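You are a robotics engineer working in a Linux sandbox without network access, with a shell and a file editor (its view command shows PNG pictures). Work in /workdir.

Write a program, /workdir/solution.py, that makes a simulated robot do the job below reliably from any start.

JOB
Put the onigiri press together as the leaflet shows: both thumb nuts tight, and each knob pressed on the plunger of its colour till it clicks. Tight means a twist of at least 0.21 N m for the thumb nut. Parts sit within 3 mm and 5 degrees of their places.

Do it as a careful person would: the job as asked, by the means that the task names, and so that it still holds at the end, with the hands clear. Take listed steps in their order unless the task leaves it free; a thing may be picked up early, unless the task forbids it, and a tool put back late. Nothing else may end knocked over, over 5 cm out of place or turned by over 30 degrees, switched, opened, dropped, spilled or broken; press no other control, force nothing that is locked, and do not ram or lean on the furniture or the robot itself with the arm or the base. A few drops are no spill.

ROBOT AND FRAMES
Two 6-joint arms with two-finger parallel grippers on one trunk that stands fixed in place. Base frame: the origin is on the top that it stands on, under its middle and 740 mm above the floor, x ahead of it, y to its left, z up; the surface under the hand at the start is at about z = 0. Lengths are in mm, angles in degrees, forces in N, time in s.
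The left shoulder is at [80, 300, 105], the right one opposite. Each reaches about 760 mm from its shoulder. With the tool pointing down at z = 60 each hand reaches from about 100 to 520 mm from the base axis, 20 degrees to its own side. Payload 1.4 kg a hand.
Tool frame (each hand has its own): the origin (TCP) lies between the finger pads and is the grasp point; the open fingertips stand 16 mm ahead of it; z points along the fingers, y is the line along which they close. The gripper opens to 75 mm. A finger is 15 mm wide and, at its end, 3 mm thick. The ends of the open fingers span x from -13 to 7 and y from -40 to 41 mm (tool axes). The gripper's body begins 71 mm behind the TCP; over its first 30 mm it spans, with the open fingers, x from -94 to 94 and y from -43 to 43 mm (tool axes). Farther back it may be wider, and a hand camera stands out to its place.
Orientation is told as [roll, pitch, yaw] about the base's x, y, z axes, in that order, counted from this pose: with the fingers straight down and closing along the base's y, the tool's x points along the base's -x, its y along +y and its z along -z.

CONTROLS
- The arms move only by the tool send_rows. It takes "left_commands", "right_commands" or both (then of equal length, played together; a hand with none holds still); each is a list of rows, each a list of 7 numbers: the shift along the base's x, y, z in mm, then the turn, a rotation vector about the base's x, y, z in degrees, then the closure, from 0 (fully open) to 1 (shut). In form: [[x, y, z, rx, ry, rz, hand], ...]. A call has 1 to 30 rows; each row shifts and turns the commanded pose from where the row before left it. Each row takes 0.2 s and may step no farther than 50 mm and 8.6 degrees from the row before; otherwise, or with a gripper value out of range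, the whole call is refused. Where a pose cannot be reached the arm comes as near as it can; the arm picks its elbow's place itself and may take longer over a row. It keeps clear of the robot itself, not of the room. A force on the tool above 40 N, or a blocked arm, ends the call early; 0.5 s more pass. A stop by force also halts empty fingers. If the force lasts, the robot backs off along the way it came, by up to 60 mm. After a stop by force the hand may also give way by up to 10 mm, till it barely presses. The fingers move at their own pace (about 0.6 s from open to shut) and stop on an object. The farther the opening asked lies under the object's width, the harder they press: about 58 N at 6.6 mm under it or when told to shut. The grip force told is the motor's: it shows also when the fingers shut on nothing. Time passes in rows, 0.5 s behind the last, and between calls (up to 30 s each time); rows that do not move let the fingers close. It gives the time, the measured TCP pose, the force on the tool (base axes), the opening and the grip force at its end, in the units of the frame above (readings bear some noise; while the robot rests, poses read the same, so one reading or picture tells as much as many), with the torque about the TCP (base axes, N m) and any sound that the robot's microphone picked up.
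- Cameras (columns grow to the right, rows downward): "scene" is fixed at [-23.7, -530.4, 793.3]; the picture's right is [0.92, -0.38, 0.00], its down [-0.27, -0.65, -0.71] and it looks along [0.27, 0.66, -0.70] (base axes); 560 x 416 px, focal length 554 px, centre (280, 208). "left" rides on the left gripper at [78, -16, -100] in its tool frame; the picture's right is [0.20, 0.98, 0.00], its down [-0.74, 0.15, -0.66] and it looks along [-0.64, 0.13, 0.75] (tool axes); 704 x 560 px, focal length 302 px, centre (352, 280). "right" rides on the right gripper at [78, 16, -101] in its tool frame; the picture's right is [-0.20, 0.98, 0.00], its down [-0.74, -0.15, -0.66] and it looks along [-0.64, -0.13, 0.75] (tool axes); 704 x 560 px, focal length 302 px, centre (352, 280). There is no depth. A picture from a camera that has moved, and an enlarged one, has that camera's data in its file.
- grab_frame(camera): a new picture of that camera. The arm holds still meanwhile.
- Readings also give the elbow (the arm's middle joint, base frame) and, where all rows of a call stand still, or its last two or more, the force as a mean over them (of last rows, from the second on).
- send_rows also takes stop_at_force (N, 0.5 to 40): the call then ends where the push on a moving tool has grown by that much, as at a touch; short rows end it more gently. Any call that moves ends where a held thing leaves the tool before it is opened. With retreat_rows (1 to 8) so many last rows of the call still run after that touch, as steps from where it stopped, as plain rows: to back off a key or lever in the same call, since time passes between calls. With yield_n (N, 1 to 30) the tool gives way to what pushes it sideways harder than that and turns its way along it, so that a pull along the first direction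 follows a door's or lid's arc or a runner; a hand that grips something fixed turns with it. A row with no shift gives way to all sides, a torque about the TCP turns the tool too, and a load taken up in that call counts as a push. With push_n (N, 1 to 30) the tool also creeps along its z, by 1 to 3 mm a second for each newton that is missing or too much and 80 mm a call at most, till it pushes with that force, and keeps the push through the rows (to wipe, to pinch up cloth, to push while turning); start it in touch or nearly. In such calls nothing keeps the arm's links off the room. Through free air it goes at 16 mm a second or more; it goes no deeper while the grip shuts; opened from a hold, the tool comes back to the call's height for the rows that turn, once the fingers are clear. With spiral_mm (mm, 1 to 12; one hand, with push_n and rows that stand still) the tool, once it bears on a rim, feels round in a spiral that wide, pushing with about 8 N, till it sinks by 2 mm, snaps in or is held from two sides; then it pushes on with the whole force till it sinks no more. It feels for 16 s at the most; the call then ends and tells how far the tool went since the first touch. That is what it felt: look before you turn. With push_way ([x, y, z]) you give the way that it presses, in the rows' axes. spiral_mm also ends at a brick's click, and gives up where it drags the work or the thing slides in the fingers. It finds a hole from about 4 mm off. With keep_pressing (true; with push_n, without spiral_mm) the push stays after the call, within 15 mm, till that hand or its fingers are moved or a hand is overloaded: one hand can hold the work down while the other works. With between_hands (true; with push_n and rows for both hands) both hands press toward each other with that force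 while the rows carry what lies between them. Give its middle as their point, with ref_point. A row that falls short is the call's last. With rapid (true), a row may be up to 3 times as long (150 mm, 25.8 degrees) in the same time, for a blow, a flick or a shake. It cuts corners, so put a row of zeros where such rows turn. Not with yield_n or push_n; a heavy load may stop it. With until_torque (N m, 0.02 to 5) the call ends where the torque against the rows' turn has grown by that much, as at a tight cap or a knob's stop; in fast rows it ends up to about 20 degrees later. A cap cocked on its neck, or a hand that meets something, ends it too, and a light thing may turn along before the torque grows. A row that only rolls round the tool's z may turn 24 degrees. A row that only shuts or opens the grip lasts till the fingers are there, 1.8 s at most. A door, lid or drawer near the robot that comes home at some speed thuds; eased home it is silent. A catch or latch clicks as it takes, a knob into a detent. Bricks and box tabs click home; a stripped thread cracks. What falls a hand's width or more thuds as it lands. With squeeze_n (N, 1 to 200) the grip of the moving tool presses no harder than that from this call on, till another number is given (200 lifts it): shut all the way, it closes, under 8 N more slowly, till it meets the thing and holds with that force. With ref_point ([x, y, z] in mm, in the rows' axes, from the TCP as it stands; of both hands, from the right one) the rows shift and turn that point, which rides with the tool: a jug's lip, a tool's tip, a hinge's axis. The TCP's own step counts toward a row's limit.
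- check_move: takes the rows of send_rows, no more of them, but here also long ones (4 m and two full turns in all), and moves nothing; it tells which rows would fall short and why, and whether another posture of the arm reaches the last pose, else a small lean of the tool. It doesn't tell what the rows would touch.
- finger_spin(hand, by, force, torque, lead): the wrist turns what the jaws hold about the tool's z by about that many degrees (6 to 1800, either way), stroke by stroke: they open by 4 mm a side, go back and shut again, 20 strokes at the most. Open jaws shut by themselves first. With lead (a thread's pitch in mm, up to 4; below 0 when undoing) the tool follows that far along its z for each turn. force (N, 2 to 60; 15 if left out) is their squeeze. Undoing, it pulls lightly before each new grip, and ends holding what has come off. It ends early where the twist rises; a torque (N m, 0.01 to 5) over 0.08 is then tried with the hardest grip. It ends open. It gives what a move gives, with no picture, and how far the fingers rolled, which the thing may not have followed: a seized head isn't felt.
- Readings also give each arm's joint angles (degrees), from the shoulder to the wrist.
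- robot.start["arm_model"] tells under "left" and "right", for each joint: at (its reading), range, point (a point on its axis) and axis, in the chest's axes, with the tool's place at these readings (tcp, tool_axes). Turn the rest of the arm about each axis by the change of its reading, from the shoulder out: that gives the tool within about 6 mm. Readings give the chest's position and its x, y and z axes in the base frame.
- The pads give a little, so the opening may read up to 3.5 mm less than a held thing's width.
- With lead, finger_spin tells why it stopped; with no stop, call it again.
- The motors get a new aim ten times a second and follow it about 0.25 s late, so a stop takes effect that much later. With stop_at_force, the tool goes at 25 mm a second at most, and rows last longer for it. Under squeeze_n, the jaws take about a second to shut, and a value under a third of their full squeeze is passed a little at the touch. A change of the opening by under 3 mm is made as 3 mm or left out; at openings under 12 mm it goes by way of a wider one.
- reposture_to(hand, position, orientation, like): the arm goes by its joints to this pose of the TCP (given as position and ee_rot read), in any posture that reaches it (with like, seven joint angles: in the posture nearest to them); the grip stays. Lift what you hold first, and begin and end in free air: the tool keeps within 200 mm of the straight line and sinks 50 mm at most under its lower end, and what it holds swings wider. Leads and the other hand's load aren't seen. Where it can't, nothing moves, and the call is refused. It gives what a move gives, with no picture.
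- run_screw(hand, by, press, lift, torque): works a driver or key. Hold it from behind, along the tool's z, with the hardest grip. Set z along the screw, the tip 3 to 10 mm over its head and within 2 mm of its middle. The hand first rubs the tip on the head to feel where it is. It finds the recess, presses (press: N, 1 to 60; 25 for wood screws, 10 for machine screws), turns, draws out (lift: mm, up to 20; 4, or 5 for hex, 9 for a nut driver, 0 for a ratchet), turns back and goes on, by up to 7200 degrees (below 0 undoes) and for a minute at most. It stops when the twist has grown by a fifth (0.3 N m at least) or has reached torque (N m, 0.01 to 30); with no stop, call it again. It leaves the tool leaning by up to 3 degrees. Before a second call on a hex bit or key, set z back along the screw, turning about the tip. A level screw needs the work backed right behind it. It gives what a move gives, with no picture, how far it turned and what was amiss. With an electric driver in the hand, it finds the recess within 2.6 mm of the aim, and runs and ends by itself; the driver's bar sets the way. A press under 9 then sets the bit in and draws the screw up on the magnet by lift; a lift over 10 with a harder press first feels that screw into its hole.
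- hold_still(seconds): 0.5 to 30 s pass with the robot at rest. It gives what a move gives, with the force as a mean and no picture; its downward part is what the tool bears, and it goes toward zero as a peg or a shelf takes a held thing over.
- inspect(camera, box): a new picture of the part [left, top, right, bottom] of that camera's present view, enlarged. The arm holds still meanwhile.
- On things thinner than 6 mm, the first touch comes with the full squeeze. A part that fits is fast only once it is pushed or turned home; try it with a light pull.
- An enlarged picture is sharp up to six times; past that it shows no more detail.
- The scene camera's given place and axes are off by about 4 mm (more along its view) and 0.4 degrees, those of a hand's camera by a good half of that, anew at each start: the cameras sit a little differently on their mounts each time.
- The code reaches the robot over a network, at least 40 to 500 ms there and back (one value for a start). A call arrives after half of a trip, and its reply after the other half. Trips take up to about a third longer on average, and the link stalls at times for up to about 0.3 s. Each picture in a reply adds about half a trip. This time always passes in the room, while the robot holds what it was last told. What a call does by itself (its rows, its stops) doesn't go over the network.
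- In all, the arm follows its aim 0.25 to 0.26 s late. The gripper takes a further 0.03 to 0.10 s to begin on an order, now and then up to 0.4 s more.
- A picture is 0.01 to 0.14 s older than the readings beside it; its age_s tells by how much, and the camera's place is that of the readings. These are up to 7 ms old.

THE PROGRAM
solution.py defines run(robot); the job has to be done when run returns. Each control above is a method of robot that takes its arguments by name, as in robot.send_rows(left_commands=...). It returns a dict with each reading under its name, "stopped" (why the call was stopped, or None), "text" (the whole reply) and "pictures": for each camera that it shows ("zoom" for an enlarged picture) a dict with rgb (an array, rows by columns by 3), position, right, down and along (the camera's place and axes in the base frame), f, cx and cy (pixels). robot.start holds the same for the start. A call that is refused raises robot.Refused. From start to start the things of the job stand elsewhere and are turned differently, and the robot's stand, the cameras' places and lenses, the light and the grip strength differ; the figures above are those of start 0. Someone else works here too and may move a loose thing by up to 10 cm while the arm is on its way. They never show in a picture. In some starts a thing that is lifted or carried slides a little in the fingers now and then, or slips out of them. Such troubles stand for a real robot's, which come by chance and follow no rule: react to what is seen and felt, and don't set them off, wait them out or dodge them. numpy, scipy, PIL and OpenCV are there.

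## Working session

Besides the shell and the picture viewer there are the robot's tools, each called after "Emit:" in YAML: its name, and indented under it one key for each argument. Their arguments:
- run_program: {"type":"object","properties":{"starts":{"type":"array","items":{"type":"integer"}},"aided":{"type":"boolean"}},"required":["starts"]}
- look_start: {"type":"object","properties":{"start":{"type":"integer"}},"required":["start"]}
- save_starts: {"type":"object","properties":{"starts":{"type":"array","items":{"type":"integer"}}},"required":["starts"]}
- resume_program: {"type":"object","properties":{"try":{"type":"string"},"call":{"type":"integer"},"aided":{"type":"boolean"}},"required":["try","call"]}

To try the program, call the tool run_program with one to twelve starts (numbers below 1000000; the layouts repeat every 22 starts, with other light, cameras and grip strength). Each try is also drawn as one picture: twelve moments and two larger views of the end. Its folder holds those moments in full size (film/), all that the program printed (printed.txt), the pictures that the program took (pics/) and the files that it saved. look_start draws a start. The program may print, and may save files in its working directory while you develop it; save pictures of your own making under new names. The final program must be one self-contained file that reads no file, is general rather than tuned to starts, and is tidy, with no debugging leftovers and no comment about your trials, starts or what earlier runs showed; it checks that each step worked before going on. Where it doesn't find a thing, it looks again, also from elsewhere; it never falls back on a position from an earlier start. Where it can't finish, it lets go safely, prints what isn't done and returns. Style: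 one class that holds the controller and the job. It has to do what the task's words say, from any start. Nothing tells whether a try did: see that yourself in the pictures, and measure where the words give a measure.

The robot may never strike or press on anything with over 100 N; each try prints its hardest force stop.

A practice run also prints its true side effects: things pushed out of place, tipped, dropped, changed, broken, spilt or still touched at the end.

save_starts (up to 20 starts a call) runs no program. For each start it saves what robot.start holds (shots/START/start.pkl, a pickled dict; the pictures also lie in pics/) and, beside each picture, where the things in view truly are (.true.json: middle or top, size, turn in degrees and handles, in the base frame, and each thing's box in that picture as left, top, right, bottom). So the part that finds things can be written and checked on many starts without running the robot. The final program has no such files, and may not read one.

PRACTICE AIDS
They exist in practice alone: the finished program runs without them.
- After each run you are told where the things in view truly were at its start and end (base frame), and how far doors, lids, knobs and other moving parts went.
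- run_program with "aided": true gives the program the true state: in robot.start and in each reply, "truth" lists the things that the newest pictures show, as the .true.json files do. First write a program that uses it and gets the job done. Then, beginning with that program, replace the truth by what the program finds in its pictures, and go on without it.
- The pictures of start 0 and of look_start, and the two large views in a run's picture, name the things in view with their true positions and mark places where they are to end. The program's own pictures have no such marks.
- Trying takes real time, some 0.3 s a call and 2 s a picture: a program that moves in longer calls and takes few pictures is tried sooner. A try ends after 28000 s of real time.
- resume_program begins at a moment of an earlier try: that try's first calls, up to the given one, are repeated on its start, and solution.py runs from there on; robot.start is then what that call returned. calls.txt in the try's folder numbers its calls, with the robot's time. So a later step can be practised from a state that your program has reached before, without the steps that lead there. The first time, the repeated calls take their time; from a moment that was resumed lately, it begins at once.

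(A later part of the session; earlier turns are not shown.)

```bash
cd /workdir; cat s/h_handle.py
```

```text
    # ------------------------------------------------------------ choosing a grip

    def strain(self, poses):
        """A cost for each true tool pose that grows toward the joints' limits; infinite beyond."""
        joints = motor_angles(poses, self.errors)
        margins = self.margins(joints)
        return np.where(margins > (0.6 if self.held() else 2.5), np.exp(-np.maximum(margins, 0) / 5) + abs(joints[:, 5]) / 900, np.inf)

    def stroke_costs(self, poses, rise):
        """The cost of moving the tool between each pose (..., 4, 4) and the one that far above it."""
        costs = np.full(poses.shape[:-2], np.inf)
        downward = poses[..., 2, 2] < -0.5
        if downward.any():
            low = poses[downward]
            costs[downward] = self.strain(low) + self.strain(flat(z=rise) @ low) + 3 * (1 + low[:, 2, 2])
        return costs

    def seat_costs(self, part, holds):
        """For each of the part's seats and each pose of the tool on the part, the cost of fitting it."""
        return self.stroke_costs(np.array(self.seats(part))[:, None] @ holds, ENTRIES[part.kind] + 12)

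    def backed_off(self, poses, part, spare=14):
        """The tool poses drawn back along the fingers, till these stand clear over the part."""
        poses = np.array(poses)
        top = self.outline_of(part)[:, 2].max()
        tips = poses[..., 2, 3] + 16 * poses[..., 2, 2]
        back = np.maximum(top + spare - tips, 0) / np.minimum(poses[..., 2, 2], -0.5)
        poses[..., :3, 3] += poses[..., :3, 2] * back[..., None]
        return poses

    def gripper_room(self, poses, opening, part):
        """For each pose, how far the empty gripper stays from the table and from all things but this part."""
        balls = gripper_balls(opening)
        room = np.minimum(self.clearances(poses, balls, [part]), lowest(poses, balls[balls[:, 3] > 0]))
        return np.where(lowest(poses, balls) > 0.5, room, -1)

    def room_along(self, start, end, opening, part):
        return self.gripper_room([start] + straight(start, end, 15), opening, part).min()

    def put_room(self, part, pose, width):
        """The room for lowering the part till the tool has this pose, and for letting go."""
        return self.room_along(flat(z=ENTRIES[part.kind] + 12) @ pose, pose, width + 8, part) + 2

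    def detour_costs(self, ways):
        """The cost of grips that can't seat the part but stand it up, lay it on its side, or only move it."""
        return np.select([abs(ways.tilt - 7) < 58, abs(ways.tilt - 7) < 146], [9, 16], 23) + abs(ways.tilt) / 40

    def choose_grip(self, part):
        """The easiest grip that takes the part, if possible one that can also fit it."""
        ways = grips(part)
        ways = chosen(ways, np.isfinite(self.stroke_costs(self.where(part) @ ways.pose, 8)))
        picks = self.where(part) @ ways.pose
        hovers = self.backed_off(picks, part)
        if not len(picks):
            return None
        costs = (np.r_[self.seat_costs(part, ways.pose), self.detour_costs(ways)[None]] + ways.cost
                 + self.stroke_costs(picks, 8) + self.strain(hovers)
                 + np.maximum(10 - np.minimum(elbow_room(picks), elbow_room(hovers)), 0) / 6)
        seats, best, approaches = self.seats(part), None, {}
        for goal, i in zip(*np.unravel_index(np.argsort(costs, axis=None), costs.shape)):
            if costs[goal, i] >= (best.cost if best else np.inf):
                break
            way = chosen(ways, i)
            if i not in approaches:
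                approaches[i] = self.approach(part, way, hovers[i], picks[i])
            opening, squeeze = approaches[i]
            if goal < len(seats) and costs[goal, i] + squeeze < (best.cost if best else np.inf):
                room = self.put_room(part, seats[goal] @ way.pose, way.width)
                squeeze = max(squeeze, (14 - room) / 5) if room > 4 else np.inf
            if costs[goal, i] + squeeze < (best.cost if best else np.inf):
                stroke = [hovers[i], picks[i] @ frame((0, 0, 1.5)), flat(z=8) @ picks[i]]
                if self.allowed(motor_angles(stroke, self.errors), opening):
                    best = Record(way=way, opening=opening, cost=costs[goal, i] + squeeze)
                else:
                    approaches[i] = opening, np.inf
        return best

    def approach(self, part, way, hover, pose):
        """The best opening for coming down on the part, and a cost for the lack of room."""
        balls = gripper_balls(way.width + 6)
        if (block_distances(place(way.pose, balls[:, :3]), part.blocks) - balls[:, 3]).min() < 1:
            return 0, np.inf
        best = 0, np.inf
        for wider, cost in ((6, 1.5), (12, 0.4), (24, 0)):
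            opening = min(way.width + wider, 75)
            room = self.room_along(hover, pose, opening, part)
            if room < 0.5:
                break
            cost += max(14 - room, 0) / 5 + max(4 - room, 0)
            best = min(best, (opening, cost), key=lambda option: option[1])
        return best

    def choose_seat(self, part):
        """Which of its seats the gripped part can be lowered onto, if any."""
        hold, seats = inverse(part.pose), self.seats(part)
        costs = self.seat_costs(part, hold[None])[:, 0]
        for i in np.flatnonzero(np.isfinite(costs)):
            room = self.put_room(part, flat(z=2.5) @ seats[i] @ hold, self.width)
            costs[i] += max(14 - room, 0) / 5 if room > 2.5 else np.inf
        return costs.argmin() if np.isfinite(costs.min()) else None

    def free_spots(self, part):
        """Some roomy spots on the table, in easy reach and within the area where the parts lay."""
        spots = np.array([(x, y, 5) for x in range(120, 540, 15) for y in range(-200, 760, 15)
                          if cv2.pointPolygonTest(self.work_area, (x, y), True) > -5], float)
        room = self.distances(spots, [part])
        worth = np.minimum(room, 70) - abs(length(spots - ARM_FOOT) - 290) / 10
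        found = []
        for spot in spots[np.argsort(-worth)]:
            if len(found) < 10 and all(length(spot - other) > 45 for other in found):
                found.append(spot * [1, 1, 0])
        return np.array(found)

    def choose_rest(self, part):
        """A pose on the table for the gripped part, as upright as the grip allows and handy for the next."""
        ways = grips(part)
        ways = chosen(ways, (ways.tilt % 10 == 0) & (ways.cost < 1.5))
        fitting = self.seat_costs(part, ways.pose)
        for i in np.flatnonzero(np.isfinite(fitting.min(0))):
            pose = self.seats(part)[fitting[:, i].argmin()] @ ways.pose[i]
            fitting[:, i] += 0 if self.gripper_room([pose], ways.width[i] + 8, part)[0] > 4 else np.inf
        onward = np.minimum(fitting.min(0), self.detour_costs(ways)) + ways.cost
        balls, outline, options = gripper_balls(self.width + 12), part_balls(part), []
        for tilt in range(-54, 56, 3):
            tool = frame(turn=(0, -tilt, 0)) @ frame(turn=DOWN)
            tool[:3, 3] = -place(tool @ part.pose, part.middle) * [1, 1, 0] - UP * lowest([tool @ part.pose], outline)
            slant = lean(tool @ part.pose)
            sideways = 76 < slant < 108 and part.kind not in ('plate', 'bar')
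            stable = sideways or min(slant, 180 - slant) < 22
            if stable and lowest([tool], balls[balls[:, 3] > 0]) > 3 and lowest([tool], balls) > -2.5:
                quarters = round(slant / 90)
                options.append((abs(slant - 90 * quarters) / 6 + (tilt / 35) ** 2 + 20 * quarters, tool))
        if not options:
            return part.came_from
        tool = min(options, key=lambda option: option[0])[1]
        puts = np.array([flat(*spot, yaw) @ tool for spot in self.free_spots(part) for yaw in range(0, 360, 15)])
        costs = self.stroke_costs(puts, 15)
        for i in np.flatnonzero(np.isfinite(costs)):
            room = min(self.gripper_room(flat(z=3.5) @ puts[[i]], self.width + 24, part)[0],
                       self.distances(place(puts[i] @ part.pose, outline[:, :3]), [part]).min() - 6)
            inside = min(cv2.pointPolygonTest(self.work_area, tuple(point[:2]), True)
                         for point in place(puts[i] @ part.pose, outline[::5, :3]))
            costs[i] += max(25 - room, 0) / 5 + max(20 - elbow_room(puts[[i]])[0], 0) + max(-inside, 0)
            costs[i] += 0 if room > 3 and inside > -20 else np.inf
        for i in np.argsort(costs)[:60]:
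            if np.isfinite(costs[i]):
                picks = settled(puts[i] @ part.pose) @ ways.pose
                clear = lowest(picks, balls[balls[:, 3] > 0][::3]) > 3
                costs[i] += np.min(self.stroke_costs(picks[clear], 25) + onward[clear], initial=40) - 50
        return puts[costs.argmin()] @ part.pose if np.isfinite(costs.min()) else part.came_from

    # ------------------------------------------------------------ picking

    def pick(self, part):
        """Finds the part and grips it. Gives False if there is no room or reach for that."""
        for _ in range(8):
            self.find(part)
            plan, planned_at = self.choose_grip(part), self.where(part)
            if plan is None:
                return False
            self.said('plan', part.name, plan.way.tilt, plan.opening, plan.cost)

            def unmoved():
                shift = gap(planned_at, self.where(part))
                return part.sure and length(shift[:3]) < 6 and length(shift[3:6 if part.period else 5]) < 8

            def grip_pose():
                return self.where(part) @ plan.way.pose

            self.closure = closure_for(plan.opening)
            above = self.raised(self.backed_off(grip_pose(), part), 105, self.balls(plan.opening))
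            if above is not None:
                self.travel(above)
                self.look()
            if not unmoved():
                continue
            self.travel(motor_angles([self.backed_off(grip_pose(), part)], self.errors)[0])
            if part.name not in self.look(part) and part.name not in self.look():
                self.lose(part)
            if not unmoved() or self.room_along(self.where(self.tool), grip_pose(), plan.opening, part) < -1:
                continue
            if plan.opening < plan.way.width + 20:
                self.settle(self.backed_off(grip_pose(), part, 5))
                self.look(part)
            if self.glide(grip_pose(), stop_at_force=14) or length(gap(self.where(self.tool), grip_pose())[:3]) < 3:
                self.settle(grip_pose(), 0.9)
                if self.grip(part, plan.way):
                    self.lift(25)
                    self.check_hold()
                    self.look(part)
                    self.said('hold', gap(inverse(plan.way.pose), part.pose))
                    return True
            self.open_to(plan.opening)
            self.glide(self.backed_off(self.where(self.tool), part))
            self.lose(part)
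        raise Trouble('the %s could not be gripped' % part.name)

    def make_room(self, part):
        """Moves the nearest loose part away from one that can't be gripped."""
        def apart(other):
            return block_distances(place(inverse(self.where(part)), self.outline_of(other)), part.blocks).min()

        loose = [other for other in self.known() if other.parent is None and other.name not in (part.name, 'base')]
        for other in sorted(loose, key=apart):
            if apart(other) < 70 and self.pick(other):
                return self.put_down(other)
        self.lose(part)
        raise Trouble('there is no way to grip the %s' % part.name)

    def grip(self, part, way):
        """Shuts the fingers on the part, which squares it between the pads."""
        self.open_to(0)
        self.said('grip', part.name, self.reply['left_opening'], way.width)
        if abs(self.reply['left_opening'] - way.width + 1) > 4:
            return False
        part.came_from = self.where(part)
        self.attach(part, self.tool, (0.4, 3, 0.4, 2, 0.7, 3))
        self.constrain(part, self.tool, inverse(way.pose), [0, 16, 0, 6, 0, 6 * way.square], way.jaws)
        self.width, part.sure = self.reply['left_opening'], True
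        return True

    def holding(self):
        return self.reply['left_opening'] > max(self.width - 9, 4)

    def check_hold(self):
        if not self.holding():
            raise Trouble('the %s slipped out of the fingers' % self.held().name)

    def lose(self, part):
        """Takes the part to be missing. Unless it stood on the table, it may now lie anyhow."""
        pose = self.where(part)
        part.fallen = part.fallen or lean(pose) > 3 or pose[2, 3] > 4
        self.assume(part, None, flat(*pose[:2, 3], yaw=heading(pose)), 5 * ON_TABLE)
        part.sure, part.score = False, 0

    # ------------------------------------------------------------ placing

    def lift(self, height):
        """Raises the tool straight up by the height, or as far as it can go."""
        start = self.where(self.tool)
        poses = [flat(z=z) @ start for z in np.arange(1, height + 1)]
        reach = np.cumprod(self.margins(motor_angles(poses, self.errors)) > 0.7).sum()
        if reach:
            self.glide(poses[reach - 1], 8)

    def carry(self, part, pose):
        """Brings the gripped part to some way over this pose."""
        joints = motor_angles([flat(z=z) @ pose @ inverse(part.pose) for z in (10, 14, 18, 22)], self.errors)
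        self.travel(joints[max(np.cumprod(self.margins(joints) > 1).sum() - 1, 0)])
        self.check_hold()

    def line_up(self, part, target, height, tolerance=0.6):
        """Holds the part this high over the pose that target() gives, by pictures of both."""
        before = self.pictures
        for attempt in range(6):
            self.settle(flat(z=height) @ target() @ inverse(part.pose), tolerance)
            self.check_hold()
            self.look(part, *self.under(part))
            if attempt and part.seen <= before and part.doubts < 2 and not self.regain(part):
                part.doubts += 1
                raise Trouble('the %s does not lie right in the fingers' % part.name)
            miss = gap(flat(z=height) @ target(), self.where(part))
            self.said('line_up', part.name, height, miss, 'hand', six(part.pose))
            if part.seen > before and length(miss[:2]) < 1.3 * tolerance and length(miss[3:]) < 2 * tolerance:
                return
        if length(miss[:2]) > 2.5 or length(miss[3:]) > 3.5:
            raise Trouble('the %s cannot be lined up' % part.name)

    def regain(self, part):
        """Looks for a part that has shifted far between the pads. Tells if it is seen again."""
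        hold, best = part.pose, Record(quality=0.55)
        for turn, slide in product(range(-45, 46, 15), (0, 6)):
            part.pose = frame((0, 0, slide), (0, turn, 0)) @ hold
            fit = self.measure(self.view, part, self.slacks(part)[1])
            if fit and fit.good and fit.quality > best.quality:
                best = fit
        part.pose = hold
        if best.quality > 0.55:
            self.assume(part, self.tool, self.camera.pose @ best.pose, self.slacks(part)[0])
        return part.name in self.look(part)

    def lower(self, part, target, radii=(0, 2.5, 4, 0)):
        """Lowers the part onto the target pose and feels round where it catches. Tells if it got there."""
        goal = self.readings_for([flat(z=-3) @ target() @ inverse(part.pose)])[0]
        goal = frame((self.command - self.tool.reading)[:3, 3] * [1, 1, 0]) @ goal
        for radius in radii:
            if radius:
                caught = flat(z=self.tool.reading[2, 3] - goal[2, 3] - 6) @ goal
                self.send([frame(caught[:3, 3] + [*polar(radius, angle), 0],
                                 flat(yaw=radius / 3 * np.sin(np.radians(2.5 * angle)))[:3, :3] @ goal[:3, :3])
                           for angle in range(0, 721, 45)])
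                self.check_hold()
            self.send(straight(self.command, goal, 4), stop_at_force=10)
            self.check_hold()
            miss = (self.where(part) - target())[2, 3]
            self.said('lowered', gap(target(), self.where(part)), self.reply['left_contact_force'], self.reply['stopped'])
            if miss < 2.2:
                return True
        return False

    def release(self, part, parent, wider=12):
        """Takes the push off the part and opens the fingers a little."""
        self.attach(part, parent, (0.7, 0.7, 0.7, 1, 1, 1.5))
        push = gap(self.tool.reading, self.command)
        if length(push[:3]) > 4 or length(push[3:]) > 2:
            self.send(straight(self.command, self.tool.reading))
        self.open_to(min(self.width + wider, 75))

    def withdraw(self, part):
        self.lift(max(self.outline_of(part)[:, 2].max() + 28 - self.where(self.tool)[2, 3], 10))

    def put_down(self, part):
        """Sets the gripped part on a free spot of the table."""
        rest = self.choose_rest(part)
        self.said('put_down', part.name, six(rest), lean(rest))
        self.carry(part, flat(z=2) @ rest)
        self.look()
        self.settle(flat(z=6) @ rest @ inverse(part.pose), 1.5)
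        self.lower(part, lambda: rest, [0])
        self.release(part, None)
        self.assume(part, None, settled(part.pose), 3 * ON_TABLE)
        self.withdraw(part)
        part.fallen = lean(part.pose) > 45 or part.fallen and part.kind == 'ring'
        fit = self.look(part).get(part.name)
        if part.fallen or not (fit and fit.good):
            part.fallen = True
            self.lose(part)
```

```bash
cd /workdir; cat s/i_job.py s/y_run.py s/z_dev.py
```

```text
    # ------------------------------------------------------------ where the parts belong

    def seat(self, part):
        """Where the part comes to rest when it is let down in its place, before any pressing or turning."""
        if part.kind == 'plate':
            return self.where(self.base) @ flat(z=SLAB_TOP)
        if part.kind == 'bar':
            return self.where(self.base) @ flat(z=SHOULDER)
        if part.kind == 'nut':
            side = -1 if part.name.startswith('first') else 1
            return self.where(self.base) @ flat(side * POST, 0, THREAD_TOP - NUT_LEAD_IN)
        stud = self.where(self.plate) @ flat(PITCH * (list(COLOURS).index(part.shape) - 1))
        if part.kind == 'ring':
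            return stud @ flat(z=PLATE_TOP)
        below = self.where(self.under(part)[0], None)
        if part.kind == 'plunger':
            return stud @ flat(*place(inverse(stud), below[:3, 3])[:2], STUD_TOP)
        return stud @ flat(*place(inverse(stud) @ below, STEM_TOP * UP)[:2], STUD_TOP + STEM_TOP - KNOB_BORE)

    def under(self, part):
        """The part that it goes on or into, if that is small enough to be pictured with it."""
        name = {'ring': 'mould plate', 'plunger': '%s ring' % part.shape, 'knob': '%s plunger' % part.shape}
        return [self.parts[name[part.kind]]] if part.kind in name else []

    def seats(self, part):
        return [self.seat(part) @ flat(yaw=turn) for turn in range(0, 360, part.period or 15)]

    def misplacement(self, part):
        """How far the part is from its place, as a twist."""
        seat = self.seat(part)
        if part.kind == 'nut' and part.fast:
            seat = seat @ flat(z=SHOULDER + BAR_TOP - THREAD_TOP + NUT_LEAD_IN)
        turn = heading(inverse(seat) @ self.where(part))
        if part.period and part.kind != 'nut':
            turn = part.period * round(turn / part.period)
        return gap(seat @ flat(yaw=turn), self.where(part))

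    def near_place(self, part):
        miss = self.misplacement(part)
        return length(miss[:2]) < 3 and abs(miss[2]) < 3 and length(miss[3:5]) < 4 and abs(miss[5]) < 5.5

    def in_place(self, part):
        return part.parent is self.base and self.near_place(part)

    def confirm(self, part):
        """Looks at a part that was just fitted, from elsewhere if need be, and tells if it is in place."""
        seen = part.name in self.look(part, *self.under(part))
        for _ in range(3):
            if seen and self.in_place(part):
                break
            self.face(part)
            seen |= part.name in self.look(part, *self.under(part))
        self.said('confirm', part.name, seen, self.misplacement(part))
        if not seen and not part.fast:
            self.lose(part)
        if not self.in_place(part):
            return False
        if part.kind in ('plate', 'ring', 'plunger', 'bar'):
            seat = inverse(self.where(self.base)) @ self.where(part) @ inverse(twisted(self.misplacement(part)))
            self.loosen(part, [0, 0, 1, 1, 1, 0])
            self.constrain(part, self.base, seat, [0, 0, 25, 25, 25, 0])
        return True

    # ------------------------------------------------------------ the steps

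    def fit(self, part):
        """Takes a part from where it lies and lets it down in its place, or sets it down for a better grip."""
        if self.held() is not part and not self.pick(part):
            return self.make_room(part)
        entry, seat = ENTRIES[part.kind], self.choose_seat(part)
        if seat is None:
            return self.put_down(part)

        def target():
            return self.seats(part)[seat]

        above = self.raised(flat(z=entry + 22) @ target() @ inverse(part.pose), THREAD_TOP + 10, self.balls())
        if above is not None:
            self.travel(above)
            if not self.shows_press(self.look()) and self.shows_press(self.missed):
                self.check_press()
        self.carry(part, flat(z=entry) @ target())
        if not self.shows_press(self.look()):
            self.check_press()
            self.carry(part, flat(z=entry) @ target())
            self.look()
        self.snapped = False
        for _ in range(3):
            self.line_up(part, target, entry + 3)
            if self.lower(part, target):
                break
            self.glide(flat(z=entry + 4) @ target() @ inverse(part.pose), 6)
            self.look()
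        else:
            raise Trouble('the %s does not go into its place' % part.name)
        if part.kind == 'knob':
            self.press_home(part)
        self.release(part, self.base)
        self.withdraw(part)
        self.confirm(part)

    def shows_press(self, names):
        return any(part.name in names for part in self.known() if self.base is part or self.base is part.parent)

    def check_press(self):
        """Makes sure from elsewhere that the press still stands where it was."""
        for _ in range(3):
            self.face(self.base)
            if self.shows_press(self.look()):
                return
        self.base.sure, self.base.score = False, 0
        raise Trouble('the press is not where it was')

    def press_home(self, knob):
        """Presses the gripped knob straight down, ever harder, till it clicks."""
        upright = self.where(knob) @ inverse(knob.pose)
        joints, trim = motor_angles([upright], self.errors)[0], np.zeros(6)

        def pressing(force):
            return tool_poses(joints[None] + yielding(joints, knob.pose[:3, 3], -force) + trim)[0]

        force = 0
        while not self.snapped and self.reply['left_contact_force'][2] < 36 and force < 60:
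            force += 3
            pushed = self.send(straight(self.command, pressing(force), 3))
            self.said('press', force, self.reply['left_contact_force'], self.reply['left_torque'], gap(upright, self.where(self.tool)), self.tool.joints - joints, joint_angles(self.command[None])[0] - self.tool.joints)
            if not pushed:
                break
            level = flat(z=self.where(self.tool)[2, 3] - upright[2, 3]) @ upright
            trim += 0.5 * (motor_angles([level], self.errors)[0] - self.tool.joints)
        knob.fast = self.snapped
        trim[:] = 0
        self.send(straight(self.command, pressing(0), 5))

    def choose_sweep(self, nut):
        """The grip that turns the nut farthest in one stroke, with the nut's first and last angle."""
        seat, angles, best = self.seat(nut), np.arange(0, 720, 5), None
        turned = np.array([seat @ flat(yaw=angle) for angle in angles])
        ways = grips(nut)
        for way in [chosen(ways, np.argmax(ways.square & (ways.tilt == tilt))) for tilt in range(-35, 40, 5)]:
            high, low = flat(z=6) @ turned @ way.pose, flat(z=-10) @ turned @ way.pose
            free = np.all([self.margins(motor_angles(poses, self.errors)) > 3.5 for poses in (high, low)], 0)
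            free[free] = self.clearances(flat(z=10) @ low[free], gripper_balls(48), [nut, self.base, self.bar]) > 7
            edges = np.flatnonzero(np.diff(np.r_[0, free, 0])).reshape(-1, 2)
            for first, after in edges:
                span = angles[after - 1] - angles[first] - 5
                worth = min(span // 45 * 45, 180) - 3 * abs(way.tilt)
                if span >= 45 and (best is None or worth > best.worth):
                    spare = (span - min(span // 45 * 45, 180)) / 2
                    best = Record(way=way, first=angles[after - 1] - spare, last=angles[first] + 5 + spare, worth=worth)
        if best is None:
            raise Trouble('the %s cannot be turned there' % nut.name)
        return best

    def tighten(self, nut):
        """Screws the nut down, stroke by stroke about its own axis, till the twist is well over the mark."""
        sweep, turned = self.choose_sweep(nut), 0
        self.said('sweep', sweep.way.tilt, sweep.first, sweep.last)

        def angle():
            """The nut's angle, counted for the flats on which a stroke would begin."""
            return sweep.first + 4 - (sweep.first + 4 - heading(inverse(self.seat(nut)) @ self.where(nut))) % 45

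        def arc_of(start, end, rise, hold):
            axis = self.seat(nut)
            height = (inverse(axis) @ self.where(nut))[2, 3] + rise
            angles = np.linspace(start, end, int(abs(end - start) / 16) + 2)
            return list(self.readings_for([axis @ flat(z=height, yaw=turn) @ hold for turn in angles]))

        self.closure, now = closure_for(48), angle()
        start = self.seat(nut) @ flat(z=self.misplacement(nut)[2] + 1.5, yaw=now) @ sweep.way.pose
        above = self.raised(start, self.outline_of(nut)[:, 2].max() + 14, self.balls(48), 0)
        if above is None:
            raise Trouble('there is no room over the %s' % nut.name)
        self.travel(above)
        self.look(nut)
        self.glide(start)
        while not nut.fast:
            if turned > 9 * 360:
                raise Trouble('the %s does not come tight' % nut.name)
            self.move(arc_of(now, angle(), 1.5, sweep.way.pose), rapid=True)
            self.look(nut)
            now = angle()
            nut.pose = nut.pose @ flat(yaw=now - heading(inverse(self.seat(nut)) @ self.where(nut)))
            self.settle(flat(z=1.5) @ self.where(nut) @ sweep.way.pose, 2)
            if not self.grip(nut, sweep.way):
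                raise Trouble('the %s could not be gripped' % nut.name)
            aim, hold = sweep.last, inverse(nut.pose)

            def reached():
                return now + 90 - (now + 90 - heading(inverse(self.seat(nut)) @ self.where(nut))) % 360

            if not self.send(arc_of(now, aim, -3, hold)[1:], until_torque=0.3, rapid=True):
                aim = reached()
                while not nut.fast and aim > sweep.last:
                    aim -= 4
                    self.send(arc_of(aim, aim, -3, hold) * 2)
                    self.said('twist', aim, reached(), self.reply['left_torque'], self.reply['left_contact_force'])
                    nut.fast = self.reply['left_torque'][2] > TIGHT and reached() - aim > 3.5
            self.said('stroke', now, reached(), (inverse(self.seat(nut)) @ self.where(nut))[:3, 3], self.reply['left_torque'], self.reply['left_contact_force'])
            turned, now = turned + now - reached(), reached()
            self.release(nut, self.base, 20)
        self.withdraw(nut)
        if not self.confirm(nut):
            nut.fast = False
            raise Trouble('the %s has jammed above the bar' % nut.name)

    # ------------------------------------------------------------ the job

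    def park_right_arm(self):
        """Draws the right hand up and back, out of the left arm's way."""
        poses = [read_pose(self.reply, 'right')]
        for goal in (frame((370, -297, 150), DOWN), flat(260, -420, 160, -30) @ frame(turn=DOWN)):
            poses += straight(poses[-1], goal, 30, 7)
        self.take(self.robot.send_rows(right_commands=rows_through(poses, 0.0)))

    def done(self, part):
        return part.fast if part.kind in ('nut', 'knob') else self.in_place(part)

    def steps(self):
        """The parts in the leaflet's order."""
        return [part for kind in ENTRIES for part in self.parts.values() if part.kind == kind]

    def locked_in(self, part):
        """Whether a later part already sits on this one."""
        later = list(ENTRIES)[list(ENTRIES).index(part.kind) + 1:]
        return any(other.kind in later and other.parent is self.base
                   and (part.shape == other.shape or None in (part.shape, other.shape))
                   for other in self.parts.values())

    def next_step(self):
        return next((part for part in self.steps() if not self.done(part) and not self.locked_in(part)), None)

    def recover(self, keep):
        """After a mishap: gets the hand clear. What it still holds is kept or put down."""
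        part = self.held()
        if part:
            self.open_to(0)
            miss = self.misplacement(part)
        if part and not self.holding():
            self.lose(part)
        if not self.held():
            self.open_to(max(self.reply['left_opening'], 44))
            self.lift(40)
        elif part.fast or part.kind == 'nut' and miss[2] < 2 and length(miss[:2]) < 4:
            self.release(part, self.base)
            self.withdraw(part)
        else:
            self.lift(ENTRIES[part.kind] + 10)
            self.look(part)
            if not keep:
                self.put_down(part)

    def begin(self):
        """Finds the parts. The right arm makes way if they lie near it."""
        self.lift(25)
        self.look()
        if not self.survey([self.base]):
            raise Trouble('the base is not to be found')
        if self.where(self.base)[1, 3] - self.reply['right_position'][1] < 600:
            self.park_right_arm()
        self.survey(list(self.parts.values()))
        self.work_area = cv2.convexHull(np.float32(np.vstack(list(map(self.outline_of, self.known())))[:, :2]))

    def step(self, part):
        """Does the next thing that this part needs; with no part left, looks the press over."""
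        if not self.survey([self.base]):
            raise Trouble('the base is not to be found')
        if self.held() and self.held() is not part:
            self.put_down(self.held())
        if part is None:
            for _ in range(2):
                self.face(self.bar)
                self.look()
        elif part.kind == 'nut' and self.in_place(part):
            self.tighten(part)
        elif part.parent is not self.base or self.in_place(part) or not self.confirm(part):
            self.fit(part)

    def assemble(self):
        """Works through the steps, and tries each again after a mishap."""
        tries, mishaps, looked_over = Counter(), 0, False
        while self.next_step() or not looked_over:
            part = self.next_step()
            tries[part and part.name] += 1
            if max(tries.values()) > 10:
                return
            try:
                if mishaps:
                    self.recover(keep=mishaps < 2)
                self.step(part)
                mishaps, looked_over = 0, part is None
                self.finished(part)  # DEV
            except (Trouble, self.robot.Refused) as trouble:
                print('Trying again, as %s.' % trouble)
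                self.mishap(trouble)  # DEV
                mishaps += 1

    def leave(self):
        """Lets go of what is held and takes the hand clear of everything."""
        try:
            if self.held():
                self.recover(keep=False)
            self.lift(30)
            self.travel(PARKED)
        except (Trouble, self.robot.Refused):
            if self.held():
                self.send(straight(self.command, flat(z=-300) @ self.command), stop_at_force=8)
                self.release(self.held(), None)
            self.lift(100)

    def work(self):
        try:
            self.begin()
            self.assemble()
        except (Trouble, self.robot.Refused) as trouble:
            print('Giving up, as %s.' % trouble)
        self.leave()
        undone = [part.name for part in self.steps() if not self.done(part)]
        print('Not done: %s.' % ', '.join(undone) if undone else 'The press is put together.')


def run(robot):
    PressAssembler(robot).work()

# ---------------------------------------------------------------- DEV ONLY
import time, pickle, os, traceback
np.set_printoptions(precision=2, suppress=True, linewidth=200)
class Spy:
    def __init__(s, robot): s.r = robot; s.start = robot.start; s.Refused = robot.Refused; s.n = 0; s.t = 0; s.last = None
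    def __getattr__(s, name):
        def call(**k):
            s.n += 1; r = getattr(s.r, name)(**k); s.t = r.get('time_s', s.t); s.last = r
            if r.get('truth'): s.truth = r['truth']
            if name not in ('grab_frame', 'inspect'):
                t = r['text']; extra = [l for l in t.splitlines() if not l.startswith(('left_', 'right_', 'time_s', 'chest', 'left joints', 'right joints'))]
                if (extra or r.get('stopped')) and name != 'check_move': LOG('   <', name, r.get('stopped'), ' | '.join(l for l in extra if not l.startswith('stopped'))[:300])
            return r
        return call
T0 = time.time(); LOGF = open('log.txt', 'w'); SPY = []
def LOG(*a):
    print(f'[{SPY[0].n} t{SPY[0].t:.0f}]' if SPY else '', *a, file=LOGF, flush=True)
def six(T): return np.r_[T[:3, 3], rotation_vector(T[:3, :3])]
class Dev(PressAssembler):
    npic = 0
    def __init__(s, robot):
        SPY.append(Spy(robot)); s.notes = []; super().__init__(SPY[0])
    def note(s, view, part, fit, contrast=None):
        if fit is not None: s.notes.append((part, fit, contrast))
    def look(s, *a, **k):
        s.notes = []; t0 = time.process_time(); fits = super().look(*a, **k)
        if s.view is not None:
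            im = s.view.rgb[..., ::-1].copy()
            for part, fit, contrast in s.notes:
                if contrast is None or fit.good:
                    for (u, v), e in zip(pixels(s.view, place(fit.pose, fit.points)), fit.errors):
                        cv2.circle(im, (int(u * 8 - 4), int(v * 8 - 4)), 7, ((255, 0, 0) if fit.fair else (0, 0, 255)) if abs(e) < 1.2 else (0, 0, 0), -1, cv2.LINE_AA, 3)
            cv2.imwrite(f'fit{SPY[0].n:04d}.jpg', im)
        LOG(f'  look x{(s.view.f if s.view else 0) / s.lens.f:.1f} {time.process_time() - t0:.1f}s', '; '.join(
            f"{''.join(w[:3] for w in p.name.split())}{'' if c is None else '?'}{'' if f.good else '~' if f.fair else '!'} q{f.quality:.2f} v{f.share:.1f}" + (f' s{f.surprise:.0f}' if getattr(f, 'surprise', 0) > 6 else '') + (f' c{f.colour:.1f}' if f.colour < .6 else '')
            for p, f, c in s.notes if (c is None and f.share > .25) or f.good))
        return fits
    def state(s):
        for p in s.parts.values():
            if p.pose is not None: LOG('    ', p.name, 'sure' if p.sure else 'hint', six(s.where(p)))
        LOG('    errors', s.errors, 'cam', gap(s.mount, s.camera.pose))
    def mishap(s, t):
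        LOG('MISHAP', repr(t), '|', ' < '.join(f'{f.name}:{f.lineno}' for f in traceback.extract_tb(t.__traceback__)[::-1]))
    def finished(s, part):
        if part and s.done(part): LOG('DONE', part.name, 'wall', round(time.time() - T0)); s.checkpoint(part.name.replace(' ', '_'))
    def dump(s, part, spot, views, close):
        pickle.dump(dict(part=part.name, spot=spot, close=[{**vars(v), 'cache': {}} for v in close], views=[{**vars(v), 'cache': {}, 'evidence': np.float16(v.evidence)} for v in views], truth=vars(SPY[0]).get('truth')), open('examine%d.pkl' % SPY[0].n, 'wb'))
    def said(s, *w): LOG(*[round(float(x), 2) if isinstance(x, (float, np.floating)) else x for x in w])
    def checkpoint(s, name):
        LOG('CHECKPOINT', name, 'call', SPY[0].n)
        pickle.dump((SPY[0].n, {k: v for k, v in vars(s).items() if k not in ('robot', 'notes', 'view')}), open(name + '.pkl', 'wb'))
    @classmethod
    def restore(cls, robot, path):
        s = cls.__new__(cls); SPY.append(Spy(robot)); SPY[0].n, d = pickle.load(open('/workdir/runs/' + path + '.pkl', 'rb'))
        vars(s).update(d); s.robot = SPY[0]; s.notes = []
        for p in s.parts.values(): vars(p).setdefault('fast', False)
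        vars(s).setdefault('snapped', False); vars(s).setdefault('halt', None); vars(s).setdefault('work_area', np.float32([[100,0],[500,0],[500,400],[100,400]]))
        return s
```

```bash
cd /workdir; cat s/f_belief.py s/h_fallen.py
```

```text
# ---------------------------------------------------------------- the controller and the job

ON_TABLE = np.array([1, 1, 0.01, 0.01, 0.01, 1])
Trouble = RuntimeError


def read_pose(reply, hand='left'):
    turn = Rotation.from_euler('xyz', reply[hand + '_ee_rot'], degrees=True)
    return frame(reply[hand + '_position'], turn.as_matrix() @ DOWN)


def closure_for(opening):
    return float(np.clip(1 - opening / 75.5, 0, 1))


def rows_through(poses, closure):
    """The robot's rows that lead from the first pose through the others."""
    return [[*map(float, (end - start)[:3, 3]), *map(float, rotation_vector(end[:3, :3] @ start[:3, :3].T)),
             closure] for start, end in zip(poses, poses[1:])]


class PressAssembler:
    """Finds the parts, keeps one Kalman filter over them and the arm's errors, and does the job."""

    def __init__(self, robot):
        self.robot, self.reply = robot, robot.start
        self.command, self.closure = read_pose(robot.start), 0.0
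        self.limits = np.array(robot.start['arm_model']['left']['range'], float)[ARM_JOINTS]
        self.limits[2, 0] = FOREARM_BEND + 12
        self.lens = make_view(robot.start['pictures']['left'])
        self.frame_size = np.array(self.lens.rgb.shape[1::-1], float)
        self.mount = inverse(self.command) @ self.lens.read
        self.leaflet, self.reached, self.visited = 520, 0, []
        self.width, self.snapped, self.halt, self.work_area = 0, False, None, None
        self.parts, self.pictures, self.view, self.missed = make_parts(), 0, None, []
        self.colours = {paint: np.zeros(np.prod(COLOUR_CELLS)) for part in self.parts.values()
                        for paint in np.unique(part.mesh.paint)}
        self.base, self.plate, self.bar = [self.parts[name] for name in ('base', 'mould plate', 'guide bar')]
        self.tool = Record(joints=joint_angles(self.command[None])[0])
        self.camera = Record(parent=self.tool, pose=self.mount)
        self.nodes = [self.camera, *self.parts.values()]
        self.errors = ERROR_MEAN.copy()
        for number, node in enumerate(self.nodes):
            node.slot = slice(len(self.errors) + 6 * number, len(self.errors) + 6 * number + 6)
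        spread = np.r_[ERROR_SPREAD, [2] * 3, [0.13] * 3, np.zeros(6 * len(self.parts))]
        self.covariance = np.diag(spread ** 2)
        self.follow(self.command)

    # ------------------------------------------------------------ what is believed

    def follow(self, reading):
        """Takes in a new reading of the tool's pose."""
        joints = joint_angles(reading[None])
        kept = np.exp(-length(joints[0] - self.tool.joints) / 40)
        self.errors[LOCAL] *= kept
        self.covariance[LOCAL] *= kept
        self.covariance[:, LOCAL] *= kept
        self.covariance[LOCAL, LOCAL] += np.diag((1 - kept ** 2) * ERROR_SPREAD[LOCAL] ** 2)
        self.tool.joints, self.tool.reading = joints[0], reading
        self.tool.true = self.tool.slope = None

    def locate(self, node):
        """A node's true pose, and how that twists with the filter's state."""
        slope = np.zeros((6, len(self.covariance)))
        if node is None:
            return np.eye(4), slope
        if node is self.tool:
            joints = node.joints[None]
            if node.true is None:
                node.true = true_poses(joints, self.errors)[0]
            if node.slope is None:
                for i, nudge in enumerate(0.01 * np.eye(len(self.errors))):
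                    slope[:, i] = gap(node.true, true_poses(joints, self.errors + nudge)[0]) / 0.01
                node.slope = slope
            return node.true, node.slope
        pose, slope = self.locate(node.parent)
        slope = adjoint(inverse(node.pose)) @ slope
        slope[:, node.slot] += np.eye(6)
        return pose @ node.pose, slope

    def relate(self, origin, node):
        """The same in the axes of another node."""
        (start, start_slope), (end, end_slope) = self.locate(origin), self.locate(node)
        pose = inverse(start) @ end
        return pose, end_slope - adjoint(inverse(pose)) @ start_slope

    def where(self, node, origin=None):
        if origin is not None:
            return inverse(self.where(origin)) @ self.where(node)
        if node is self.tool:
            return self.locate(node)[0]
        return node.pose if node.parent is None else self.where(node.parent) @ node.pose

    def learn(self, slope, information, pull):
        """The filter's update from evidence on one twist."""
        shared = self.covariance @ slope.T
        gain = shared @ np.linalg.inv(np.eye(6) + information @ slope @ shared)
        step = gain @ pull
        self.covariance -= gain @ information @ shared.T
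        self.covariance = (self.covariance + self.covariance.T) / 2
        self.errors += step[:len(self.errors)]
        self.tool.true = None
        for node in self.nodes:
            if node.pose is not None:
                node.pose = node.pose @ twisted(step[node.slot])

    def spread_of(self, part, sizes):
        """The covariance of a part's twist, for doubts of these sizes along its parent's axes."""
        axes = adjoint(frame(turn=part.pose[:3, :3].T))
        return axes @ np.diag(np.square(sizes)) @ axes.T

    def loosen(self, part, sizes):
        self.covariance[part.slot, part.slot] += self.spread_of(part, sizes)

    def assume(self, part, parent, pose, sizes):
        """Forgets what was known of a part and takes it to be at this pose."""
        part.parent, part.pose = parent, pose
        self.covariance[part.slot] = self.covariance[:, part.slot] = 0
        self.loosen(part, sizes)

    def attach(self, part, parent, sizes):
        """From now on the part moves with this parent."""
        change = np.eye(len(self.covariance))
        part.pose, change[part.slot] = self.relate(parent, part)
        part.parent = parent
        self.covariance = change @ self.covariance @ change.T
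        self.loosen(part, sizes)

    def constrain(self, part, origin, pose, weights, axes=np.eye(4)):
        """Learns that a part has this pose in the origin's axes, as firmly along each axis as the weights say."""
        twists = adjoint(inverse(axes))
        information = twists.T @ np.diag(weights) @ twists
        present, slope = self.relate(origin, part)
        self.learn(slope, information, information @ gap(present, pose))

    def known(self):
        return [part for part in self.parts.values() if part.sure]

    # ------------------------------------------------------------ seeing

    def cover(self, part, middle):
        """The triangles that may hide a part with this middle, in the camera's axes."""
        faces = [place(inverse(self.camera.pose), gripper_faces(self.reply['left_opening']))]
        size = length(part.corners - part.middle).max()
        for other in self.known():
            if other is not part:
                pose = self.where(other, self.camera)
                centre, other_size = place(pose, other.middle), length(other.corners - other.middle).max()
                apart = length(unit(centre) - unit(middle))
                if apart < 1.3 * (size / length(middle) + other_size / length(centre)):
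                    faces.append(place(pose, other.mesh.faces))
        return np.concatenate(faces)

    def measure(self, view, part, slack):
        """Fits a part in the view, starting where it is believed to be, give or take the slack."""
        guess, slope = self.relate(self.camera, part)
        if in_picture(view, place(guess, part.corners)).mean() < 0.15:
            return None
        cover = self.cover(part, place(guess, part.middle))
        spread = slope @ self.covariance @ slope.T + self.spread_of(part, slack)
        fit = fit_edges(view, part.mesh, guess, spread, cover)
        if fit is None:
            return None
        fit.samples, maps = paint_samples(view, part.mesh, fit.pose, cover), paint_maps(view)
        fit.colour = sum(maps[paint][spot] for spot, paint in fit.samples) / max(len(fit.samples), 1)
        enough = fit.share > (0.1 if part.parent is self.tool else 0.25) and len(fit.points) > 20
        fit.good = enough and fit.quality > 0.5 and fit.colour > 0.45
        fit.fair = fit.good or enough and fit.quality > 0.42 and fit.quality + fit.colour / 2 > 0.76
        middle = place(fit.pose, part.middle)
        ray = unit(middle) @ fit.pose[:3, :3]
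        width = np.ptp(pixels(view, place(fit.pose, fit.points)), axis=0).mean()
        floor = np.diag([0.15 ** 2] * 6)
        floor[:3, :3] += np.outer(ray, ray) * (length(middle) * (0.002 + 0.6 / width)) ** 2
        soften = np.linalg.inv(np.eye(6) + fit.information @ floor)
        fit.slope, fit.information, fit.pull = slope, soften @ fit.information, soften @ fit.pull
        return fit

    def accept(self, part, fit, slack):
        """Learns from a fit. If it is a surprise, the part has moved, and not the camera."""
        def surprise():
            spread = fit.slope @ self.covariance @ fit.slope.T
            weighed = np.linalg.solve(np.eye(6) + fit.information @ spread, fit.pull)
            return weighed @ spread @ weighed

        fit.surprise = surprise()
        if fit.surprise > 16:
            self.loosen(part, 3 * np.asarray(slack))
        self.learn(fit.slope, fit.information, fit.pull)

    def slacks(self, part):
        """How far a part usually shifts unseen, and how far after a mishap, along its parent's axes."""
        if part.parent is self.tool:
            return np.array([[1.5, 0.3, 1.5, 1, 3, 1], [5, 1, 5, 3, 12, 6]])
        if part.parent is self.base:
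            return np.array([0.5 * ON_TABLE, [3, 3, 3, 4, 4, 6]])
        return np.array([2 * ON_TABLE, 8 * ON_TABLE])

    def track(self, view):
        """Refines all known parts from the view, marks those that are gone, and gives the fits."""
        fits, gone, self.missed = {}, [], []
        for part in sorted(self.known(), key=lambda part: part.parent is self.tool):
            slack, wide = self.slacks(part)
            fit = self.measure(view, part, slack)
            if fit and fit.quality < 0.6 and fit.share > 0.4:
                other = self.measure(view, part, wide)
                if other and other.good and other.share > 0.4 and other.quality > max(fit.quality + 0.15, 0.65):
                    self.loosen(part, wide)
                    fit = other
            self.note(view, part, fit)  # DEV
            if fit and fit.fair:
                self.accept(part, fit, slack)
                self.note_colours(view, fit)
                fits[part.name], part.seen = fit, self.pictures
            elif fit and fit.share > 0.25:
                self.missed.append(part.name)
                if fit.share > 0.7 and fit.pose[2, 3] < 400 and part.parent is None and part is not self.base:
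                    gone.append(part)
        for part in gone if len(gone) <= max(len(fits), 1) else []:
            part.sure, part.score = False, 0
        return fits

    def note_colours(self, view, fit):
        """Remembers how the paints look in this light."""
        if fit.good and fit.share > 0.6 and fit.quality > 0.66:
            spots, paints = zip(*fit.samples)
            for cell, paint in zip(colour_bins([view.rgb[spot] for spot in spots]), paints):
                self.colours[paint][cell] += 1

    def detect(self, view):
        """Searches the table in the view for the parts that are not known for sure."""
        for kinds in (['base'], ['plate'], ['bar'], ['ring', 'plunger', 'knob', 'nut']):
            camera = self.where(self.camera)
            wanted = [part for part in self.parts.values() if part.kind in kinds and not part.sure
                      and not part.fallen]
            if not wanted:
                continue
            faces = [place(self.where(part, self.camera), part.mesh.faces) for part in self.known()
                     if self.base.sure or part.parent is not self.base]
            faces.append(place(inverse(self.camera.pose), gripper_faces(self.reply['left_opening'])))
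            blocked = silhouette(view, np.concatenate(faces))
            finds = [find for part in {(part.kind, part.shape): part for part in wanted}.values()
                     for find in self.sightings(view, part, candidates(view, camera, part, blocked))]
            finds += [find for part in wanted if part.pose is not None
                      for find in self.sightings(view, part, [(0, part.pose)]) if find.sure]
            for find in sorted(finds, key=lambda find: -find.score):
                def near(part):
                    return part.pose is not None and length((self.where(part) - find.pose)[:2, 3]) < 28

                twins = [part for part in wanted
                         if (part.kind, part.shape) == (find.part.kind, find.part.shape) and not part.sure]
                rivals = [part for part in self.parts.values() if near(part) and part.parent is None]
                if not twins or any(part.sure or part.score > find.score for part in rivals):
                    continue
                part = min(twins, key=lambda part: (not near(part), part.score))
                if find.score > part.score or find.sure:
                    self.assume(part, None, find.pose, 4 * ON_TABLE)
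                    part.score = find.score
                    fit = self.measure(view, part, 0 * ON_TABLE) if find.sure else None
                    if fit and fit.fair:
                        self.loosen(part, 20 * ON_TABLE)
                        self.learn(fit.slope, fit.information, fit.pull)
                        part.sure = True

    def sightings(self, view, part, guesses):
        """Those of the guessed poses, each with its colours' contrast, near which the view shows the part."""
        before, covariance = dict(vars(part)), self.covariance.copy()
        camera, finds = self.where(self.camera), []
        for contrast, pose in guesses:
            self.assume(part, None, pose, 5 * ON_TABLE * [1, 1, 1, 1, 1, 1 if contrast else 2])
            fit = self.measure(view, part, 0 * ON_TABLE)
            self.note(view, part, fit, contrast)  # DEV
            if fit and (fit.good or fit.fair and fit.quality > 0.75 and len(fit.points) > 120):
                seen = place(camera @ fit.pose, part.middle) - camera[:3, 3]
                middle = camera[:3, 3] + seen * (place(pose, part.middle)[2] - camera[2, 3]) / seen[2]
                clear = fit.share > 0.88 and fit.quality > 0.66 and len(fit.points) > 45
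                yaw = heading(camera @ fit.pose)
                if part is self.base:
                    yaw, clear = yaw % 180 - 180, fit.share > 0.5 and fit.quality > 0.72 - fit.share / 5
                finds.append(Record(part=part, pose=flat(*middle[:2], yaw=yaw),
                                    score=(fit.quality + contrast) * (0.5 + 0.5 * fit.share), sure=clear))
        vars(part).update(before)
        self.covariance = covariance
        return finds

    def find(self, part):
        """Makes sure where the part is: standing on the table or else lying anyhow."""
        if not part.sure and (part.fallen or not self.survey([part])) and not self.find_fallen(part):
            raise Trouble('the %s is not to be found' % part.name)

    def snapshot(self, part, points=()):
        """A view with its true pose, and how much each pixel speaks for or against each of the part's paints."""
        self.look(points=points)
        view, gripper = self.view, place(inverse(self.camera.pose), gripper_faces(self.reply['left_opening']))
        view.pose = self.where(self.camera)
        faces = np.concatenate([place(self.where(other, self.camera), other.mesh.faces) for other in self.known()])
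        paints = np.concatenate([other.mesh.paint for other in self.known()])
        view.cover, covered = np.concatenate([gripper, faces]), silhouette(view, faces) > 0
        cells, view.evidence = colour_bins(cv2.GaussianBlur(view.rgb, (0, 0), 0.8)), []
        usual = colour_chances(np.bincount(cells.ravel(), minlength=np.prod(COLOUR_CELLS)))
        for paint in np.unique(part.mesh.paint):
            own = colour_chances(self.colours[paint])
            evidence = np.float32((own - 2 * usual - 1e-4) / (own + 2 * usual + 1e-4))[cells]
            evidence[covered] = np.maximum(evidence[covered], 0)
            alike = silhouette(view, np.concatenate([gripper, faces[paints == paint]]))
            evidence[cv2.dilate(alike, np.ones((7, 7))) > 0] = 0
            view.evidence.append(np.pad(cv2.GaussianBlur(evidence, (0, 0), 1.5)[1:-1, 1:-1], 1))
        view.evidence, view.cache = np.array(view.evidence), {}
        return view

    def likeliest_spot(self, part, views, grid, weights):
        """The point near the grid's points that shows the part's colours best in all the views, and how well."""
        near = list(product(range(-18, 19, 9), range(-18, 19, 9), range(-9, 100, 9)))
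        spots, total = (grid[:, None] + near).reshape(-1, 3), 0
        for view in views:
            seen = place(inverse(view.pose), spots)
            blurred = cv2.GaussianBlur(view.evidence.max(0), (0, 0), view.f / 60)
            column, row = np.int32(np.clip(pixels(view, seen), 0, np.array(blurred.shape[::-1]) - 1)).T
            total += blurred[row, column] * in_picture(view, seen)
        worth = total * np.repeat(weights, len(near)) - spots[:, 2] / 1000
        worth[spots[:, 0] > self.leaflet + 60] = -1
        return spots[worth.argmax()], total[worth.argmax()]

    def find_fallen(self, part):
        """Looks round for the part's colours, first where it was lost, and examines where they show."""
        grid, views = table_grid(), []
        lost_at = self.where(self.base if part.pose is None else part)[:3, 3]
        likely, unseen = 1 / (1 + (length(grid - lost_at) / 120) ** 2), np.ones(len(grid))
        part.fallen, part.pose, part.parent = True, None, None
        for _ in range(16):
            self.view_points(grid, unseen * likely ** 2)
            views.append(self.snapshot(part))
            unseen *= 1 - 0.7 * self.in_view(self.tool.joints[None], grid)[0][0] ** 2
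            spot, support = self.likeliest_spot(part, views[-6:], grid, likely ** 0.25)
            self.said('spot', part.name, spot, support)
            if support > 0.5:
                if self.examine(part, spot, views[-6:], max(0.65 - len(views) / 100, 0.55)):
                    return True
                likely[length((grid - spot)[:, :2]) < 50] *= 0.01
        return False

    def examine(self, part, spot, views, needed):
        """Works out from three sides how the part lies near the spot. Tells if it is there."""
        size, close = length(part.corners - part.middle).max(), []
        box = np.array(list(product((-1, 1), (-1, 1), (-0.3, 0.3))))
        for _ in range(3):
            self.view_points(spot + 0.6 * size * box, close=True)
            close.append(self.snapshot(part, spot + (1.2 * size + 25) * box))
            around = np.array([(*spot[:2] + step, 15) for step in product((-45, 0, 45), repeat=2)])
            spot, _ = self.likeliest_spot(part, views + close, around, np.ones(len(around)))
        self.dump(part, spot, views, close)  # DEV
        pose, quality = self.best_pose(part, spot, close)
        self.said('examined', part.name, six(pose), lean(pose), quality)
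        if quality < needed:
            return False
        if part.kind == 'bar' and lean(pose) > 90:
            pose = pose @ frame(2 * part.middle, (180, 0, 0))
        part.fallen = lean(pose) > 6 or pose[2, 3] > 4
        self.assume(part, None, pose if part.fallen else settled(pose), 3 * (np.ones(6) if part.fallen else ON_TABLE))
        part.sure = True
        self.look(part)
        self.face(part)
        self.look(part)
        if part.sure and self.near_place(part):
            self.attach(part, self.base, 0 * ON_TABLE)
        return part.sure

    def best_pose(self, part, spot, views):
        """The pose near the spot, either way up, that fits the views' colours and edges best."""
        guesses = likely_poses(views, part, spot)
        if part.kind in ('ring', 'nut', 'knob'):
            guesses += [pose @ frame(2 * part.middle, (0, 180, 0)) for pose in guesses]
        fits = [fit_views(views, part, pose) for pose in guesses]
        for _ in range(2):
            fits += [fit_views(views, part, pose, (3, 2, 1, 0.5, 0.2))
                     for pose, quality in sorted(fits, key=lambda fit: -fit[1])[:3] if quality < 0.82]
        middles = np.array([pose for pose, _ in fits]) @ frame(part.middle)
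        colours = colour_scores(views, surface_points(part), middles)
        worth = [quality + colour / 3 + 0.02 * (lean(pose) < 6) for (pose, quality), colour in zip(fits, colours)]
        pose, quality = fits[np.argmax(worth)]
        return pose, quality + min(colours[np.argmax(worth)] - 0.1, 0) / 3
```

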